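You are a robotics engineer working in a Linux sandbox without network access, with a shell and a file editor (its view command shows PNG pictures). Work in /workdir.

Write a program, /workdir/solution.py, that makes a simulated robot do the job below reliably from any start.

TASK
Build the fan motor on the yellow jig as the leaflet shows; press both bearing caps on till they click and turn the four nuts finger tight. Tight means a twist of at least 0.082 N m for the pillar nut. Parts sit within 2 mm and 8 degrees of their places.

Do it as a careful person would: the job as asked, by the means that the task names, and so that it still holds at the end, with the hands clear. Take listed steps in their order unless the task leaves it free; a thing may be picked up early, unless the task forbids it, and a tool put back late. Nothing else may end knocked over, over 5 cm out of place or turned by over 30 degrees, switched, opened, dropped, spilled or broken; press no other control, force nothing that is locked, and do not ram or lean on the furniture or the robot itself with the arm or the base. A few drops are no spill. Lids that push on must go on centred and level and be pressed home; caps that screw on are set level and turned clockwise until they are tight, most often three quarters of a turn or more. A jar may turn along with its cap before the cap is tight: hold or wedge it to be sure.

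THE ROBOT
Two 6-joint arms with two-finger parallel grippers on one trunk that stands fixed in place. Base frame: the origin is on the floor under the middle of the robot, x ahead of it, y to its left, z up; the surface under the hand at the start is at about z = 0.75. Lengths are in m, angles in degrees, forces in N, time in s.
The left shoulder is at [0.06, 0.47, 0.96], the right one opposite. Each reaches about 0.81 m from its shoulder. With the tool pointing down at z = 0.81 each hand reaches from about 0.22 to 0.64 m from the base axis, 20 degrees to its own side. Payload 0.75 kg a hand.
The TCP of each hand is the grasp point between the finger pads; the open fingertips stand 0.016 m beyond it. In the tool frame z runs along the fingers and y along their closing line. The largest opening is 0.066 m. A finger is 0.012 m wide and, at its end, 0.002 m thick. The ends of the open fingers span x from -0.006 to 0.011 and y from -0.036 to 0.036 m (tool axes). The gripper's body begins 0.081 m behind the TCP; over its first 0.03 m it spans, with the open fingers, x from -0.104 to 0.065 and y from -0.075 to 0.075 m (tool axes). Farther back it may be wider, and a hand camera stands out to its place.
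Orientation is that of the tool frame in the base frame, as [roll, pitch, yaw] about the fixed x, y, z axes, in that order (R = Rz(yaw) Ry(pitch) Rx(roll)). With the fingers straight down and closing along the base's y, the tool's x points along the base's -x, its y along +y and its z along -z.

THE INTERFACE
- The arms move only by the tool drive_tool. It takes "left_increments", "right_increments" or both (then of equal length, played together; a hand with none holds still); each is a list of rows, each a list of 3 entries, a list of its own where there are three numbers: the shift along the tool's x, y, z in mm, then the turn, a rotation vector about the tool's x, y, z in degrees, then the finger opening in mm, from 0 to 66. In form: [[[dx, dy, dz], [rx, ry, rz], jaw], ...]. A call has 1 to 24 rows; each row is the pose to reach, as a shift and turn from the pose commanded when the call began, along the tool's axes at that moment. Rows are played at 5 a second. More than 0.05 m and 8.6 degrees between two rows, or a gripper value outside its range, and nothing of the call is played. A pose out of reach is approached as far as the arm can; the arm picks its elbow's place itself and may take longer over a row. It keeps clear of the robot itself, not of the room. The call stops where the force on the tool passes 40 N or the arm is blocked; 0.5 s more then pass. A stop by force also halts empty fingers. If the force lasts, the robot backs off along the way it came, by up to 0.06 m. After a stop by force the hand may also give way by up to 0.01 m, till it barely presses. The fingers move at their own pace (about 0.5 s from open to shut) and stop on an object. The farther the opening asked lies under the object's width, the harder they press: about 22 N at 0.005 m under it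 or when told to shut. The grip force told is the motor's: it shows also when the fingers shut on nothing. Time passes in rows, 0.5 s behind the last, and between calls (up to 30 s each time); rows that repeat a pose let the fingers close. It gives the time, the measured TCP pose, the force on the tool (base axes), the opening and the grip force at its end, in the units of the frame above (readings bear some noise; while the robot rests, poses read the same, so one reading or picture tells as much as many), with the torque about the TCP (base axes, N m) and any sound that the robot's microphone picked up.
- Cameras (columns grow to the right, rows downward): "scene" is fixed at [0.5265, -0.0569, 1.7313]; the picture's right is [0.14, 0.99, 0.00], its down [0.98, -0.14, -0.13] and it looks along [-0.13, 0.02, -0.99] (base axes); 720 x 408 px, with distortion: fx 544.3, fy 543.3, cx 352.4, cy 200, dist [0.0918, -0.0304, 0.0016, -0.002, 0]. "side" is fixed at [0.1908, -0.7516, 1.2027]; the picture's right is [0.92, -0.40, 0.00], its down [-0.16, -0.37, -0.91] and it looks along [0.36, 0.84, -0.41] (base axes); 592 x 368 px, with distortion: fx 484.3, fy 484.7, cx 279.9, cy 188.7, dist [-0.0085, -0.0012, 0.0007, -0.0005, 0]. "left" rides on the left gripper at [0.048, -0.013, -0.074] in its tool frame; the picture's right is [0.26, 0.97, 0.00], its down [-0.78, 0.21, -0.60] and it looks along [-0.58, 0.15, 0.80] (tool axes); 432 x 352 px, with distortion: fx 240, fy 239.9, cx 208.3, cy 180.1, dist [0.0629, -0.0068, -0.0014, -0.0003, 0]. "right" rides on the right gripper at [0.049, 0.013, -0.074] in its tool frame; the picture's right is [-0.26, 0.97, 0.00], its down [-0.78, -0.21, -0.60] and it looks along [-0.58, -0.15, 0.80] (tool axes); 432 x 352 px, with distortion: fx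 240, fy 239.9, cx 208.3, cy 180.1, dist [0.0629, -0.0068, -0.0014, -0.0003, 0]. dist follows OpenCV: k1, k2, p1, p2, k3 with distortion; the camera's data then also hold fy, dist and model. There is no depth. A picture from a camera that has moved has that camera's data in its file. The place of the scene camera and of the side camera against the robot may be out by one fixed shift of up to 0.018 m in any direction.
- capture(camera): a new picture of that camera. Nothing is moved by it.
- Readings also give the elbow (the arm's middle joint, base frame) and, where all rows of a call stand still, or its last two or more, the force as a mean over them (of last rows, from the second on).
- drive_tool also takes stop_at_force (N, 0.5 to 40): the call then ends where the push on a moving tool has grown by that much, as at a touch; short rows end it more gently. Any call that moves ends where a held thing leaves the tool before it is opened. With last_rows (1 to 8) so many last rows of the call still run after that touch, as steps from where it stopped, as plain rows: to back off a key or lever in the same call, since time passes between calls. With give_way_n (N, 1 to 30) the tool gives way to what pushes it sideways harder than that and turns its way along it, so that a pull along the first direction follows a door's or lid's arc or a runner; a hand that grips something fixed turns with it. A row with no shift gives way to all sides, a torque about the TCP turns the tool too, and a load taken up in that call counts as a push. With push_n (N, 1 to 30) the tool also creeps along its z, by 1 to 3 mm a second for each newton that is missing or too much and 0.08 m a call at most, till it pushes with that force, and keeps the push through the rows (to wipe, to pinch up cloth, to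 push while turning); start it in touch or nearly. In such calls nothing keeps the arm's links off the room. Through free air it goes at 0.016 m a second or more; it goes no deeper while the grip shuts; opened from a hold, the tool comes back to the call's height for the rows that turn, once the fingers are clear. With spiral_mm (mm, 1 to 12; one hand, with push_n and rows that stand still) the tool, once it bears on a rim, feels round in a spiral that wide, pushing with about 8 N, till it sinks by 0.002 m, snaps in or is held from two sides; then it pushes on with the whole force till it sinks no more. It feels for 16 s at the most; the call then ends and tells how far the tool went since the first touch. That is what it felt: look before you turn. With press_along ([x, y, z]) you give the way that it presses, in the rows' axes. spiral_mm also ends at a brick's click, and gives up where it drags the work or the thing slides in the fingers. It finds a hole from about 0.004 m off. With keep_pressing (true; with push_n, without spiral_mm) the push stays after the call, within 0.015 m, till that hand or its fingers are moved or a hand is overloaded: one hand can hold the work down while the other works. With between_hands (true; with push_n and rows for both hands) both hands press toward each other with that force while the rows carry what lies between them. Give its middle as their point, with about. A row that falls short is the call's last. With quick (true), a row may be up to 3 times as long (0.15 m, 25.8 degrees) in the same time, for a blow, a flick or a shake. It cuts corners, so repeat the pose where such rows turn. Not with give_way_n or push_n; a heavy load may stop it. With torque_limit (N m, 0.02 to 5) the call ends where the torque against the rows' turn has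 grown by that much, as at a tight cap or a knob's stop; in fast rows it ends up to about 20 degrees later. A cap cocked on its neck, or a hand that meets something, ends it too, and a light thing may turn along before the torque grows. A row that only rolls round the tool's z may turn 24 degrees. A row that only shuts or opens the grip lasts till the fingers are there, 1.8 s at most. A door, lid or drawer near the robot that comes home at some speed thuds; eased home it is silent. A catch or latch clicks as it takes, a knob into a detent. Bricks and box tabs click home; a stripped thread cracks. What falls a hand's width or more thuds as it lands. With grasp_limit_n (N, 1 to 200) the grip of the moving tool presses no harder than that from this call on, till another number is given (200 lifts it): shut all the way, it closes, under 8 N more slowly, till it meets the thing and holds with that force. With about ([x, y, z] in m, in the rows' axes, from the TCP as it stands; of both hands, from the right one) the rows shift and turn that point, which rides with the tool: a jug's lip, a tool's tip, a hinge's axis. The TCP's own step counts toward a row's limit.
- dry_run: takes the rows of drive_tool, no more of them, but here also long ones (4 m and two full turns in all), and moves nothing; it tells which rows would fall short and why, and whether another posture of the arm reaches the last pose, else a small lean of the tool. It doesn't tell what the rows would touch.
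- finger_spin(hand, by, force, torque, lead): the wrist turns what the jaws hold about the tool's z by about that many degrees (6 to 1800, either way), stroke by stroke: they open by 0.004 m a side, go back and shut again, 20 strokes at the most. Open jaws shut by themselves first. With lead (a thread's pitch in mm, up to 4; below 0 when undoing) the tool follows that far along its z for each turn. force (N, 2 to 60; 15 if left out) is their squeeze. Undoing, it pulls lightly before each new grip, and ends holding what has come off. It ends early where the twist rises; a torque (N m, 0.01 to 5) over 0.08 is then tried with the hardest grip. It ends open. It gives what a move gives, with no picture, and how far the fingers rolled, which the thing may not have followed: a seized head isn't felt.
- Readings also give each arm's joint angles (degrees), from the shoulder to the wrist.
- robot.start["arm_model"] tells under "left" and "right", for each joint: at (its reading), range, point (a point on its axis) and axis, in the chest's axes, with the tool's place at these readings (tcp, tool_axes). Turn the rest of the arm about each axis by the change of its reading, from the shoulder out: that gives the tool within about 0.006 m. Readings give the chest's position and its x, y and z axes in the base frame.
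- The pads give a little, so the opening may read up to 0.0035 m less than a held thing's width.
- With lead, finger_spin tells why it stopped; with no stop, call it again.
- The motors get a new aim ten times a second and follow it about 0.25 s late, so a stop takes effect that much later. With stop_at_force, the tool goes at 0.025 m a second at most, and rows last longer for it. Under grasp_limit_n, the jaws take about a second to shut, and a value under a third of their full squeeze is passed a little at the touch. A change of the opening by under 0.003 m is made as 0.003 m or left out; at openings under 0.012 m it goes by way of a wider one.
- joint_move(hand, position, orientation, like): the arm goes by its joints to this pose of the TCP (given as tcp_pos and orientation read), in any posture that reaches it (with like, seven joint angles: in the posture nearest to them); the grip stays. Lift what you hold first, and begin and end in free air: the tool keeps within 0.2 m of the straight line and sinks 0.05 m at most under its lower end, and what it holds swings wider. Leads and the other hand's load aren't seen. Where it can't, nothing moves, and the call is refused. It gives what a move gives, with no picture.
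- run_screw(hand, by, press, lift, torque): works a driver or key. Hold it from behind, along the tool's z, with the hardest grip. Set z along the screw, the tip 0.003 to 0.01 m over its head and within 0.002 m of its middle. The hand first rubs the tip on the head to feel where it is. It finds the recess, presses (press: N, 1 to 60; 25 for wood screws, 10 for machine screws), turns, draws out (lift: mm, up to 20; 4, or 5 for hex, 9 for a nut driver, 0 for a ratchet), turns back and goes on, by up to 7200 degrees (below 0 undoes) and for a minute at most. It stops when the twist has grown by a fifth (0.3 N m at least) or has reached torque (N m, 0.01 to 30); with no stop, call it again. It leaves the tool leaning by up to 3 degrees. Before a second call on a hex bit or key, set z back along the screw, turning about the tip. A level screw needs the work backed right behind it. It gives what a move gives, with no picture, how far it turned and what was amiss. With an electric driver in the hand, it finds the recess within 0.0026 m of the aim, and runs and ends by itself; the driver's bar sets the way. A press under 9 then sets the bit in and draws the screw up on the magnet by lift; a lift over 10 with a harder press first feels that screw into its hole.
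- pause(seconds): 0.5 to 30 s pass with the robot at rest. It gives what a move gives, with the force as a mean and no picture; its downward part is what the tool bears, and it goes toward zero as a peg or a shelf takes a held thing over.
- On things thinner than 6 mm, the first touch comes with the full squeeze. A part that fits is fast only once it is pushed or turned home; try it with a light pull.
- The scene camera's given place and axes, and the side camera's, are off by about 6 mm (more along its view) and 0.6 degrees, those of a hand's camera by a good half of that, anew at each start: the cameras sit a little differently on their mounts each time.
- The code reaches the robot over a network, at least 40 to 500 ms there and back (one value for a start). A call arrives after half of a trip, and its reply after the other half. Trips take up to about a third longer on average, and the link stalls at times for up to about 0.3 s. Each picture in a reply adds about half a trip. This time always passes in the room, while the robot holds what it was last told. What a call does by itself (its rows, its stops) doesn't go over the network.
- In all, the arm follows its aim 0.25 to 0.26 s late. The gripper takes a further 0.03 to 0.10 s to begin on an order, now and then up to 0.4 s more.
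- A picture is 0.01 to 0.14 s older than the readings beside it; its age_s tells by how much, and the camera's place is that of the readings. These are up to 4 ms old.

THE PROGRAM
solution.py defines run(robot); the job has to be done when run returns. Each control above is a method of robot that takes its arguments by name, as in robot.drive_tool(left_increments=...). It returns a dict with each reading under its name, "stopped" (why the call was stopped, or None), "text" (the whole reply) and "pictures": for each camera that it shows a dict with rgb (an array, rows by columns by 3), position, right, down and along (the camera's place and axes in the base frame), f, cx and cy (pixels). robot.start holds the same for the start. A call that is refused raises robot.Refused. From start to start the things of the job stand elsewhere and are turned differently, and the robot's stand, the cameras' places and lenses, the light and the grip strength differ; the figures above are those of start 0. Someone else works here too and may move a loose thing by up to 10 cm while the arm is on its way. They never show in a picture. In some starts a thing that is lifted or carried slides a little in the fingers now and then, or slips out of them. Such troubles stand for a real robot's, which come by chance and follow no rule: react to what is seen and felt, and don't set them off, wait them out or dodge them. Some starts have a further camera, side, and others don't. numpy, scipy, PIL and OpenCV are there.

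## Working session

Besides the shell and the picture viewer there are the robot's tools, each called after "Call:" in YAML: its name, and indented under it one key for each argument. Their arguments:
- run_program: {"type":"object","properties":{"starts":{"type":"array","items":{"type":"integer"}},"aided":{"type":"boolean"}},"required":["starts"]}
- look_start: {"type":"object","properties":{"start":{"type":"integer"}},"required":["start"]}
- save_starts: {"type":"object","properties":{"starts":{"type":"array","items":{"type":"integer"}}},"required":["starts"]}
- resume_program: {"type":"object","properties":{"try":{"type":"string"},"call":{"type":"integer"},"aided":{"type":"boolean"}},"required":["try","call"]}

Start 0 reads:
clock: 0.0
left_tcp_pos: [0.3487, 0.0509, 1.0283]
left_orientation: [179.1, -0.5, 179.7]
left_wrist_force: [0.4, -0.4, 1.1]
left_wrist_torque: [0.01, 0.02, 0.01]
left_finger_gap: 0.066
left_finger_force: 0.0
left_joint angles: [55.4, 34.1, 0.0, 45.8, 0.0, 101.2, 55.1]
left_elbow: [0.1829, 0.2909, 1.175]
right_tcp_pos: [0.3621, -0.2064, 0.9999]
right_orientation: [-179.4, -0.7, -179.8]
right_wrist_force: [0.4, -0.8, 0.2]
right_wrist_torque: [0.01, 0.02, 0.02]
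right_finger_gap: 0.066
right_finger_force: 0.0
right_joint angles: [41.1, 9.4, 0.0, 89.5, 0.0, 82.0, 40.8]
right_elbow: [0.1412, -0.399, 1.2459]
chest position: [-0.0001, -0.0001, 0.9601]
chest axes: [[1.0, 0.0, 0.0], [0.0, 1.0, 0.0], [0.0, 0.0, 1.0]]
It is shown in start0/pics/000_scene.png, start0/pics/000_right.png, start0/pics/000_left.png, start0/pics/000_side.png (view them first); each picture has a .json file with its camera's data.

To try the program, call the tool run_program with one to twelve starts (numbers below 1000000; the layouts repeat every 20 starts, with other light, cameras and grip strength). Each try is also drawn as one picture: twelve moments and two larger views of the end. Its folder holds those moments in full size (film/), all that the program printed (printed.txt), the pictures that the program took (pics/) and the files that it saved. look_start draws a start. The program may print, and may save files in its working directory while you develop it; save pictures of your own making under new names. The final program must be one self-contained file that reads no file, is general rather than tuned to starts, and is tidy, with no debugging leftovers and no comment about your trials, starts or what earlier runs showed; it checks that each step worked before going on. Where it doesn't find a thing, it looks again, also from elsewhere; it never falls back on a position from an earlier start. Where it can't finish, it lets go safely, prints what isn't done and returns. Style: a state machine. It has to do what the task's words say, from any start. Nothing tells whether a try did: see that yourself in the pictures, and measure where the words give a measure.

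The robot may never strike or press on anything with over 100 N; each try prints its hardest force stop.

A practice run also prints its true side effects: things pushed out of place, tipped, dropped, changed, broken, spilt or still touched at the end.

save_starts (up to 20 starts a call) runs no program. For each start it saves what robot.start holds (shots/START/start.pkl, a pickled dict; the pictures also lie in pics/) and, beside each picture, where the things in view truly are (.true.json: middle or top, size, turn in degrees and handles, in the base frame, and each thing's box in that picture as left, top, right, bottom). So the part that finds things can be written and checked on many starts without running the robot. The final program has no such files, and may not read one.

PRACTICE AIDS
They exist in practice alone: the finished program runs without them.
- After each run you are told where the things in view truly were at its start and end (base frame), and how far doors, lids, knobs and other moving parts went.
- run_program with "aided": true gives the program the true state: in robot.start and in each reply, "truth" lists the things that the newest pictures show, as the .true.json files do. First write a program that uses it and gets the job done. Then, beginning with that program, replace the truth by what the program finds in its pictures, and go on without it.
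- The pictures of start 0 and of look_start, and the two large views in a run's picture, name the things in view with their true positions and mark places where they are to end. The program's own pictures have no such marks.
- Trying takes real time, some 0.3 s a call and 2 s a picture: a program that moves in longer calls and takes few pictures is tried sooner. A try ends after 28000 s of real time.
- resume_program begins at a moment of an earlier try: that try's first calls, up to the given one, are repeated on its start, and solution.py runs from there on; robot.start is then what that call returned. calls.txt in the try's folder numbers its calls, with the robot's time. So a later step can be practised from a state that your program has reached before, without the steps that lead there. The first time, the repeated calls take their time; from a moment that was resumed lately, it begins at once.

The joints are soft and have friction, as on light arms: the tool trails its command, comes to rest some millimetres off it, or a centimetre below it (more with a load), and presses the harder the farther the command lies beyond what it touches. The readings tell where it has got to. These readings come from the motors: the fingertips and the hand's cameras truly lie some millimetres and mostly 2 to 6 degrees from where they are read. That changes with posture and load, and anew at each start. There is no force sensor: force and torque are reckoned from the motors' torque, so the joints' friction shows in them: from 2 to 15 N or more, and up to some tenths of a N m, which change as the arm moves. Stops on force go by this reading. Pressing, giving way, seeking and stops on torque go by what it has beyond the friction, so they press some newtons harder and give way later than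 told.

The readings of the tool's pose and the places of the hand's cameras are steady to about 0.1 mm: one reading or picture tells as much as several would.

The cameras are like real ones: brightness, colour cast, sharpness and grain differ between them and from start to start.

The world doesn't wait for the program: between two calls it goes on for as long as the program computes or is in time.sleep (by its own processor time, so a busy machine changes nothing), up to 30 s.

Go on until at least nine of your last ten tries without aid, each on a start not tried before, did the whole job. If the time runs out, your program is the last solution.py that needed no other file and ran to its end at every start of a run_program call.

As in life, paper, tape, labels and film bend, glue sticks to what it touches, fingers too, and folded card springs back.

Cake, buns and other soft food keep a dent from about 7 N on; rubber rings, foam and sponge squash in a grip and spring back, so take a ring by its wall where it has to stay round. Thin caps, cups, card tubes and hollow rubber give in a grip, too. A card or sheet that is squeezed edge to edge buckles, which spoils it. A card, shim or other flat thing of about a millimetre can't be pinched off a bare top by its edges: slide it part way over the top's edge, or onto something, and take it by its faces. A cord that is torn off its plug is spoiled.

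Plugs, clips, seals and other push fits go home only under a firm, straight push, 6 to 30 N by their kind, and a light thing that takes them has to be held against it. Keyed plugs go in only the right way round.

```bash
cd /workdir; ls -laR . | head -50; for f in start0/pics/*.json; do echo $f; cat $f; echo; done; nproc; free -g; python3 -V
```

```text
.:
total 16
drwxr-xr-x  4 agent agent 4096 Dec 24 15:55 .
drwxr-xr-x 22 root  root  4096 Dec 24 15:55 ..
drwxr-xr-x  2 agent agent 4096 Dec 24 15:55 pics
drwxr-xr-x  3 agent agent 4096 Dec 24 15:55 start0

./pics:
total 8
drwxr-xr-x 2 agent agent 4096 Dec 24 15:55 .
drwxr-xr-x 4 agent agent 4096 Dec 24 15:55 ..

./start0:
total 12
drwxr-xr-x 3 agent agent 4096 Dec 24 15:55 .
drwxr-xr-x 4 agent agent 4096 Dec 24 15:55 ..
drwxr-xr-x 2 agent agent 4096 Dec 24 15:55 pics

./start0/pics:
total 1184
drwxr-xr-x 2 agent agent   4096 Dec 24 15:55 .
drwxr-xr-x 3 agent agent   4096 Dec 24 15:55 ..
-rw-r--r-- 1 agent agent    275 Jan  1  1970 000_left.json
-rw-r--r-- 1 agent agent 212444 Jan  1  1970 000_left.png
-rw-r--r-- 1 agent agent    278 Jan  1  1970 000_right.json
-rw-r--r-- 1 agent agent 191016 Jan  1  1970 000_right.png
-rw-r--r-- 1 agent agent    275 Jan  1  1970 000_scene.json
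-rw-r--r-- 1 agent agent 430995 Jan  1  1970 000_scene.png
-rw-r--r-- 1 agent agent    278 Jan  1  1970 000_side.json
-rw-r--r-- 1 agent agent 345826 Jan  1  1970 000_side.png
start0/pics/000_left.json
{"position": [0.3003, 0.0372, 1.1013], "right": [-0.2501, 0.9681, 0.0164], "down": [0.7827, 0.1921, 0.592], "along": [0.57, 0.1609, -0.8057], "f": 240.0, "cx": 208.3, "cy": 180.1, "fy": 239.9, "dist": [0.0629, -0.0068, -0.0014, -0.0003, 0], "model": "radial", "age_s": 0.041}
start0/pics/000_right.json
{"position": [0.3149, -0.1925, 1.0741], "right": [0.2534, 0.9673, -0.0136], "down": [0.7833, -0.1969, 0.5896], "along": [0.5677, -0.16, -0.8075], "f": 240.0, "cx": 208.3, "cy": 180.1, "fy": 239.9, "dist": [0.0629, -0.0068, -0.0014, -0.0003, 0], "model": "radial", "age_s": 0.03}
start0/pics/000_scene.json
{"position": [0.5265, -0.0569, 1.7313], "right": [0.138, 0.9904, 0.0], "down": [0.9814, -0.1367, -0.1349], "along": [-0.1337, 0.0186, -0.9909], "f": 544.3, "cx": 352.4, "cy": 200.0, "fy": 543.3, "dist": [0.0918, -0.0304, 0.0016, -0.002, 0], "model": "radial", "age_s": 0.048}
start0/pics/000_side.json
{"position": [0.1908, -0.7516, 1.2027], "right": [0.9183, -0.3959, 0.0], "down": [-0.1609, -0.3732, -0.9137], "along": [0.3617, 0.839, -0.4065], "f": 484.3, "cx": 279.9, "cy": 188.7, "fy": 484.7, "dist": [-0.0085, -0.0012, 0.0007, -0.0005, 0], "model": "radial", "age_s": 0.048}
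2
               total        used        free      shared  buff/cache   available
Mem:               3           0           3           0           0           3
Swap:              0           0           0
Python 3.13.15
```

View /workdir/start0/pics/000_scene.png

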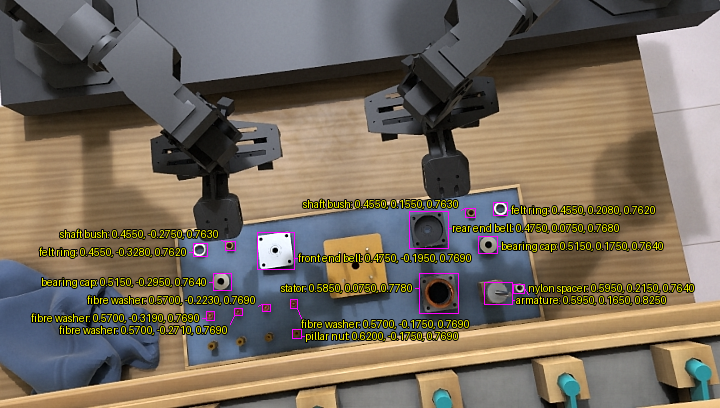

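View /workdir/start0/pics/000_right.png

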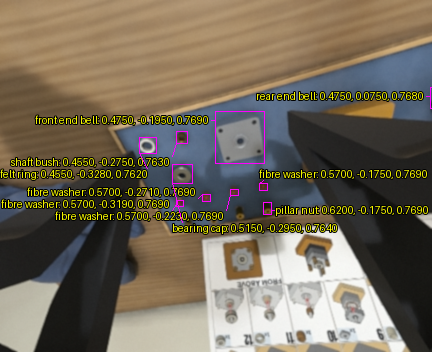

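View /workdir/start0/pics/000_left.png

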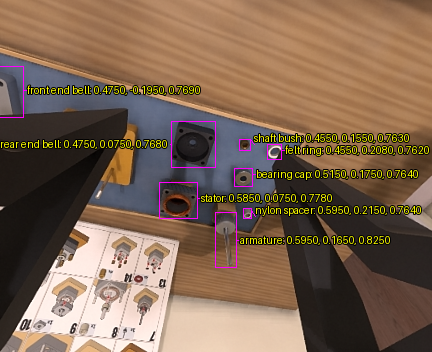

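View /workdir/start0/pics/000_side.png

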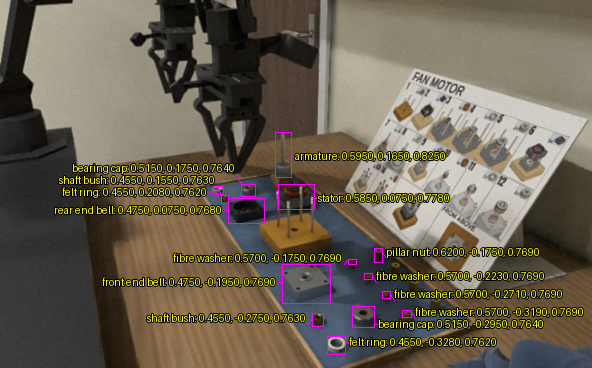

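Call:
save_starts:
  starts: [0,1,2,3,4,5,6,7,8,9,10,11,12,13,14,15,16,17,18,19]

```text
shots/0: start.pkl, pics/000_scene.true.json, pics/000_right.true.json, pics/000_left.true.json, pics/000_side.true.json
shots/1: start.pkl, pics/000_scene.true.json, pics/000_right.true.json, pics/000_left.true.json, pics/000_side.true.json
shots/2: start.pkl, pics/000_scene.true.json, pics/000_right.true.json, pics/000_left.true.json, pics/000_side.true.json
shots/3: start.pkl, pics/000_scene.true.json, pics/000_right.true.json, pics/000_left.true.json, pics/000_side.true.json
shots/4: start.pkl, pics/000_scene.true.json, pics/000_right.true.json, pics/000_left.true.json, pics/000_side.true.json
shots/5: start.pkl, pics/000_scene.true.json, pics/000_right.true.json, pics/000_left.true.json, pics/000_side.true.json
shots/6: start.pkl, pics/000_scene.true.json, pics/000_right.true.json, pics/000_left.true.json, pics/000_side.true.json
shots/7: start.pkl, pics/000_scene.true.json, pics/000_right.true.json, pics/000_left.true.json, pics/000_side.true.json
shots/8: start.pkl, pics/000_scene.true.json, pics/000_right.true.json, pics/000_left.true.json, pics/000_side.true.json
shots/9: start.pkl, pics/000_scene.true.json, pics/000_right.true.json, pics/000_left.true.json, pics/000_side.true.json
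shots/10: start.pkl, pics/000_scene.true.json, pics/000_right.true.json, pics/000_left.true.json, pics/000_side.true.json
shots/11: start.pkl, pics/000_scene.true.json, pics/000_right.true.json, pics/000_left.true.json, pics/000_side.true.json
shots/12: start.pkl, pics/000_scene.true.json, pics/000_right.true.json, pics/000_left.true.json, pics/000_side.true.json
shots/13: start.pkl, pics/000_scene.true.json, pics/000_right.true.json, pics/000_left.true.json, pics/000_side.true.json
shots/14: start.pkl, pics/000_scene.true.json, pics/000_right.true.json, pics/000_left.true.json, pics/000_side.true.json
shots/15: start.pkl, pics/000_scene.true.json, pics/000_right.true.json, pics/000_left.true.json, pics/000_side.true.json
shots/16: start.pkl, pics/000_scene.true.json, pics/000_right.true.json, pics/000_left.true.json, pics/000_side.true.json
shots/17: start.pkl, pics/000_scene.true.json, pics/000_right.true.json, pics/000_left.true.json, pics/000_side.true.json
shots/18: start.pkl, pics/000_scene.true.json, pics/000_right.true.json, pics/000_left.true.json, pics/000_side.true.json
shots/19: start.pkl, pics/000_scene.true.json, pics/000_right.true.json, pics/000_left.true.json, pics/000_side.true.json
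```

```bash
cd /workdir; ls shots/*/pics | head -40; cat shots/0/pics/000_scene.true.json; echo; python3 -c "
import pickle
d=pickle.load(open('shots/0/start.pkl','rb'))
for k,v in d.items():
    if k=='pictures':
        for c,p in v.items(): print(c,{a:(b if a!='rgb' else b.shape) for a,b in p.items()})
    else: print(k,':',v)
"; pip list 2>/dev/null
```

```text
shots/0/pics:
000_left.json
000_left.png
000_left.true.json
000_right.json
000_right.png
000_right.true.json
000_scene.json
000_scene.png
000_scene.true.json
000_side.json
000_side.png
000_side.true.json

shots/1/pics:
000_left.json
000_left.png
000_left.true.json
000_right.json
000_right.png
000_right.true.json
000_scene.json
000_scene.png
000_scene.true.json
000_side.json
000_side.png
000_side.true.json

shots/10/pics:
000_left.json
000_left.png
000_left.true.json
000_right.json
000_right.png
000_right.true.json
000_scene.json
000_scene.png
000_scene.true.json
000_side.json
000_side.png
{"time_s": 0.0, "things": [{"name": "rear end bell", "centre": [0.475, 0.075, 0.768], "size": [0.058, 0.058, 0.02], "yaw": -90.0, "tilt": 0, "foot_top_z": [0.758, 0.778], "box": [409, 211, 448, 248]}, {"name": "front end bell", "centre": [0.475, -0.195, 0.769], "size": [0.058, 0.058, 0.022], "yaw": -90.0, "tilt": 0, "foot_top_z": [0.758, 0.78], "box": [257, 232, 294, 269]}, {"name": "stator", "centre": [0.585, 0.075, 0.778], "size": [0.058, 0.058, 0.036], "yaw": -90.0, "tilt": 0, "foot_top_z": [0.76, 0.796], "box": [419, 273, 458, 313]}, {"name": "armature", "centre": [0.595, 0.165, 0.825], "size": [0.035, 0.035, 0.128], "yaw": -90.0, "tilt": 0, "foot_top_z": [0.761, 0.889], "box": [484, 282, 512, 304]}, {"name": "nylon spacer", "centre": [0.595, 0.215, 0.764], "size": [0.015, 0.015, 0.013], "yaw": -90.0, "tilt": 0, "foot_top_z":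 [0.758, 0.771], "box": [513, 284, 524, 293]}, {"name": "shaft bush", "centre": [0.455, 0.155, 0.763], "size": [0.015, 0.015, 0.011], "yaw": -90.0, "tilt": 0, "foot_top_z": [0.758, 0.769], "box": [465, 208, 475, 217]}, {"name": "felt ring", "centre": [0.455, 0.208, 0.762], "size": [0.023, 0.023, 0.008], "yaw": -90.0, "tilt": 0, "foot_top_z": [0.758, 0.766], "box": [493, 202, 507, 215]}, {"name": "shaft bush", "centre": [0.455, -0.275, 0.763], "size": [0.015, 0.015, 0.011], "yaw": -90.0, "tilt": 0, "foot_top_z": [0.758, 0.769], "box": [225, 241, 235, 250]}, {"name": "felt ring", "centre": [0.455, -0.328, 0.762], "size": [0.023, 0.023, 0.008], "yaw": -90.0, "tilt": 0, "foot_top_z": [0.758, 0.766], "box": [193, 243, 207, 256]}, {"name": "fibre washer", "centre": [0.57, -0.175, 0.769], "size": [0.013, 0.013, 0.003], "yaw": -90.0, "tilt": 0, "foot_top_z": [0.768, 0.771], "box": [290, 299, 297, 308]}, {"name": "fibre washer", "centre": [0.57, -0.223, 0.769], "size": [0.013, 0.013, 0.003], "yaw": -90.0, "tilt": 0, "foot_top_z": [0.768, 0.771], "box": [262, 304, 270, 311]}, {"name": "fibre washer", "centre": [0.57, -0.271, 0.769], "size": [0.013, 0.013, 0.003], "yaw": -90.0, "tilt": 0, "foot_top_z": [0.768, 0.771], "box": [234, 308, 242, 315]}, {"name": "fibre washer", "centre": [0.57, -0.319, 0.769], "size": [0.013, 0.013, 0.003], "yaw": -90.0, "tilt": 0, "foot_top_z": [0.768, 0.771], "box": [206, 311, 214, 320]}, {"name": "bearing cap", "centre": [0.515, 0.175, 0.764], "size": [0.029, 0.029, 0.013], "yaw": -90.0, "tilt": 0, "foot_top_z": [0.758, 0.771], "box": [478, 236, 497, 253]}, {"name": "bearing cap", "centre": [0.515, -0.295, 0.764], "size": [0.029, 0.029, 0.013], "yaw": -90.0, "tilt": 0, "foot_top_z": [0.758, 0.771], "box": [213, 273, 231, 290]}, {"name": "pillar nut",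 "centre": [0.62, -0.175, 0.769], "size": [0.012, 0.014, 0.018], "yaw": -90.0, "tilt": 0, "foot_top_z": [0.76, 0.778], "box": [292, 329, 301, 338]}]}
stopped : None
text : clock: 0.0
left_tcp_pos: [0.3487, 0.0509, 1.0283]
left_orientation: [179.1, -0.5, 179.7]
left_wrist_force: [0.4, -0.4, 1.1]
left_wrist_torque: [0.01, 0.02, 0.01]
left_finger_gap: 0.066
left_finger_force: 0.0
left_joint angles: [55.4, 34.1, 0.0, 45.8, 0.0, 101.2, 55.1]
left_elbow: [0.1829, 0.2909, 1.175]
right_tcp_pos: [0.3621, -0.2064, 0.9999]
right_orientation: [-179.4, -0.7, -179.8]
right_wrist_force: [0.4, -0.8, 0.2]
right_wrist_torque: [0.01, 0.02, 0.02]
right_finger_gap: 0.066
right_finger_force: 0.0
right_joint angles: [41.1, 9.4, 0.0, 89.5, 0.0, 82.0, 40.8]
right_elbow: [0.1412, -0.399, 1.2459]
chest position: [-0.0001, -0.0001, 0.9601]
chest axes: [[1.0, 0.0, 0.0], [0.0, 1.0, 0.0], [0.0, 0.0, 1.0]]
clock : 0.0
left_tcp_pos : [0.3487, 0.0509, 1.0283]
left_orientation : [179.1, -0.5, 179.7]
left_wrist_force : [0.4, -0.4, 1.1]
left_wrist_torque : [0.01, 0.02, 0.01]
left_finger_gap : 0.066
left_finger_force : 0.0
left_joint angles : [55.4, 34.1, 0.0, 45.8, 0.0, 101.2, 55.1]
left_elbow : [0.1829, 0.2909, 1.175]
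right_tcp_pos : [0.3621, -0.2064, 0.9999]
right_orientation : [-179.4, -0.7, -179.8]
right_wrist_force : [0.4, -0.8, 0.2]
right_wrist_torque : [0.01, 0.02, 0.02]
right_finger_gap : 0.066
right_finger_force : 0.0
right_joint angles : [41.1, 9.4, 0.0, 89.5, 0.0, 82.0, 40.8]
right_elbow : [0.1412, -0.399, 1.2459]
chest position : [-0.0001, -0.0001, 0.9601]
chest axes : [[1.0, 0.0, 0.0], [0.0, 1.0, 0.0], [0.0, 0.0, 1.0]]
scene {'position': array([ 0.5265, -0.0569,  1.7313]), 'right': array([0.138 , 0.9904, 0.    ]), 'down': array([ 0.9814, -0.1367, -0.1349]), 'along': array([-0.1337,  0.0186, -0.9909]), 'f': 544.3, 'cx': 352.4, 'cy': 200.0, 'fy': 543.3, 'dist': array([ 0.0918, -0.0304,  0.0016, -0.002 ,  0.    ]), 'model': 'radial', 'age_s': 0.048, 'rgb': (408, 720, 3)}
right {'position': array([ 0.3149, -0.1925,  1.0741]), 'right': array([ 0.2534,  0.9673, -0.0136]), 'down': array([ 0.7833, -0.1969,  0.5896]), 'along': array([ 0.5677, -0.16  , -0.8075]), 'f': 240.0, 'cx': 208.3, 'cy': 180.1, 'fy': 239.9, 'dist': array([ 0.0629, -0.0068, -0.0014, -0.0003,  0.    ]), 'model': 'radial', 'age_s': 0.03, 'rgb': (352, 432, 3)}
left {'position': array([0.3003, 0.0372, 1.1013]), 'right': array([-0.2501,  0.9681,  0.0164]), 'down': array([0.7827, 0.1921, 0.592 ]), 'along': array([ 0.57  ,  0.1609, -0.8057]), 'f': 240.0, 'cx': 208.3, 'cy': 180.1, 'fy': 239.9, 'dist': array([ 0.0629, -0.0068, -0.0014, -0.0003,  0.    ]), 'model': 'radial', 'age_s': 0.041, 'rgb': (352, 432, 3)}
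side {'position': array([ 0.1908, -0.7516,  1.2027]), 'right': array([ 0.9183, -0.3959,  0.    ]), 'down': array([-0.1609, -0.3732, -0.9137]), 'along': array([ 0.3617,  0.839 , -0.4065]), 'f': 484.3, 'cx': 279.9, 'cy': 188.7, 'fy': 484.7, 'dist': array([-0.0085, -0.0012,  0.0007, -0.0005,  0.    ]), 'model': 'radial', 'age_s': 0.048, 'rgb': (368, 592, 3)}
arm_model : {'left': {'at': [55.45, 34.06, 0.0, 45.82, -0.01, 101.18, 55.1], 'range': [[-175.0, 175.0], [-104.0, 70.0], [0.0, 0.0], [2.0, 178.0], [-175.0, 175.0], [-105.0, 126.0], [-175.0, 175.0]], 'point': [[0.06, 0.47, -0.048], [0.06, 0.47, 0.0], [0.06, 0.47, 0.0], [0.1833, 0.291, 0.2152], [0.2949, 0.1288, 0.2503], [0.3508, 0.0478, 0.2679], [0.3497, 0.0494, 0.1632]], 'axis': [[0.0, 0.0, -1.0], [0.8236, 0.5672, 0.0], [0.0, 0.0, 0.0], [0.8236, 0.5672, 0.0], [-0.5584, 0.8108, -0.1757], [0.8236, 0.5672, 0.0002], [0.0103, -0.0153, 0.9998]], 'slides': [False, False, False, False, False, False, False], 'tcp': [0.3488, 0.0508, 0.0682], 'tool_axes': [[-0.9999, 0.0052, 0.0096], [0.0054, 0.9999, 0.0153], [-0.0095, 0.0153, -0.9998]]}, 'right': {'at': [41.07, 9.4, 0.0, 89.52, 0.05, 82.0, 40.85], 'range': [[-175.0, 175.0], [-104.0, 70.0], [0.0, 0.0], [2.0, 178.0], [-175.0, 175.0], [-105.0, 126.0], [-175.0, 175.0]], 'point': [[0.06, -0.47, -0.0481], [0.06, -0.47, 0.0], [0.06, -0.47, 0.0], [0.1412, -0.3992, 0.2862], [0.2902, -0.2694, 0.2552], [0.3647, -0.2045, 0.2397], [0.3633, -0.2055, 0.135]], 'axis': [[0.0, 0.0, 1.0], [-0.657, 0.7539, 0.0], [0.0, 0.0, 0.0], [-0.657, 0.7539, 0.0], [0.7448, 0.6491, -0.1551], [-0.6569, 0.754, 0.0008], [-0.0127, -0.0099, -0.9999]], 'slides': [False, False, False, False, False, False, False], 'tcp': [0.3622, -0.2065, 0.04], 'tool_axes': [[-0.9999, -0.0029, 0.0119], [-0.003, 0.9999, -0.0099], [-0.0119,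 -0.0099, -0.9999]]}}
```

```bash
cd /workdir; pip list 2>/dev/null | head -30; python3 -c "
import cv2, numpy, scipy; print(cv2.__version__, numpy.__version__, scipy.__version__)"; which gcc g++ cc clang; mkdir -p v; python3 -c "
import cv2,glob,numpy as np
ims=[cv2.imread(f'shots/{i}/pics/000_scene.png') for i in range(20)]
print([i.shape for i in ims])
import os
print([os.path.exists(f'shots/{i}/pics/000_side.png') for i in range(20)])
ims=[cv2.resize(i,(480,272)) for i in ims]
cv2.imwrite('v/all_scene.png',np.vstack([np.hstack(ims[r*4:r*4+4]) for r in range(5)]))
i=cv2.imread('shots/0/pics/000_side.png')
cv2.imwrite('v/a.png',cv2.resize(i[60:300,330:592],None,fx=5,fy=5,interpolation=cv2.INTER_CUBIC))
"
```

```text
4.12.0 2.3.5 1.16.1
[(408, 720, 3), (408, 720, 3), (408, 720, 3), (408, 720, 3), (408, 720, 3), (408, 720, 3), (408, 720, 3), (408, 720, 3), (408, 720, 3), (408, 720, 3), (408, 720, 3), (408, 720, 3), (408, 720, 3), (408, 720, 3), (408, 720, 3), (408, 720, 3), (408, 720, 3), (408, 720, 3), (408, 720, 3), (408, 720, 3)]
[True, True, True, True, True, True, True, True, True, True, True, True, True, True, True, True, True, True, True, True]which: no gcc in (/usr/local/sbin:/usr/local/bin:/usr/sbin:/usr/bin:/sbin:/bin)
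which: no g++ in (/usr/local/sbin:/usr/local/bin:/usr/sbin:/usr/bin:/sbin:/bin)
which: no cc in (/usr/local/sbin:/usr/local/bin:/usr/sbin:/usr/bin:/sbin:/bin)
which: no clang in (/usr/local/sbin:/usr/local/bin:/usr/sbin:/usr/bin:/sbin:/bin)
```

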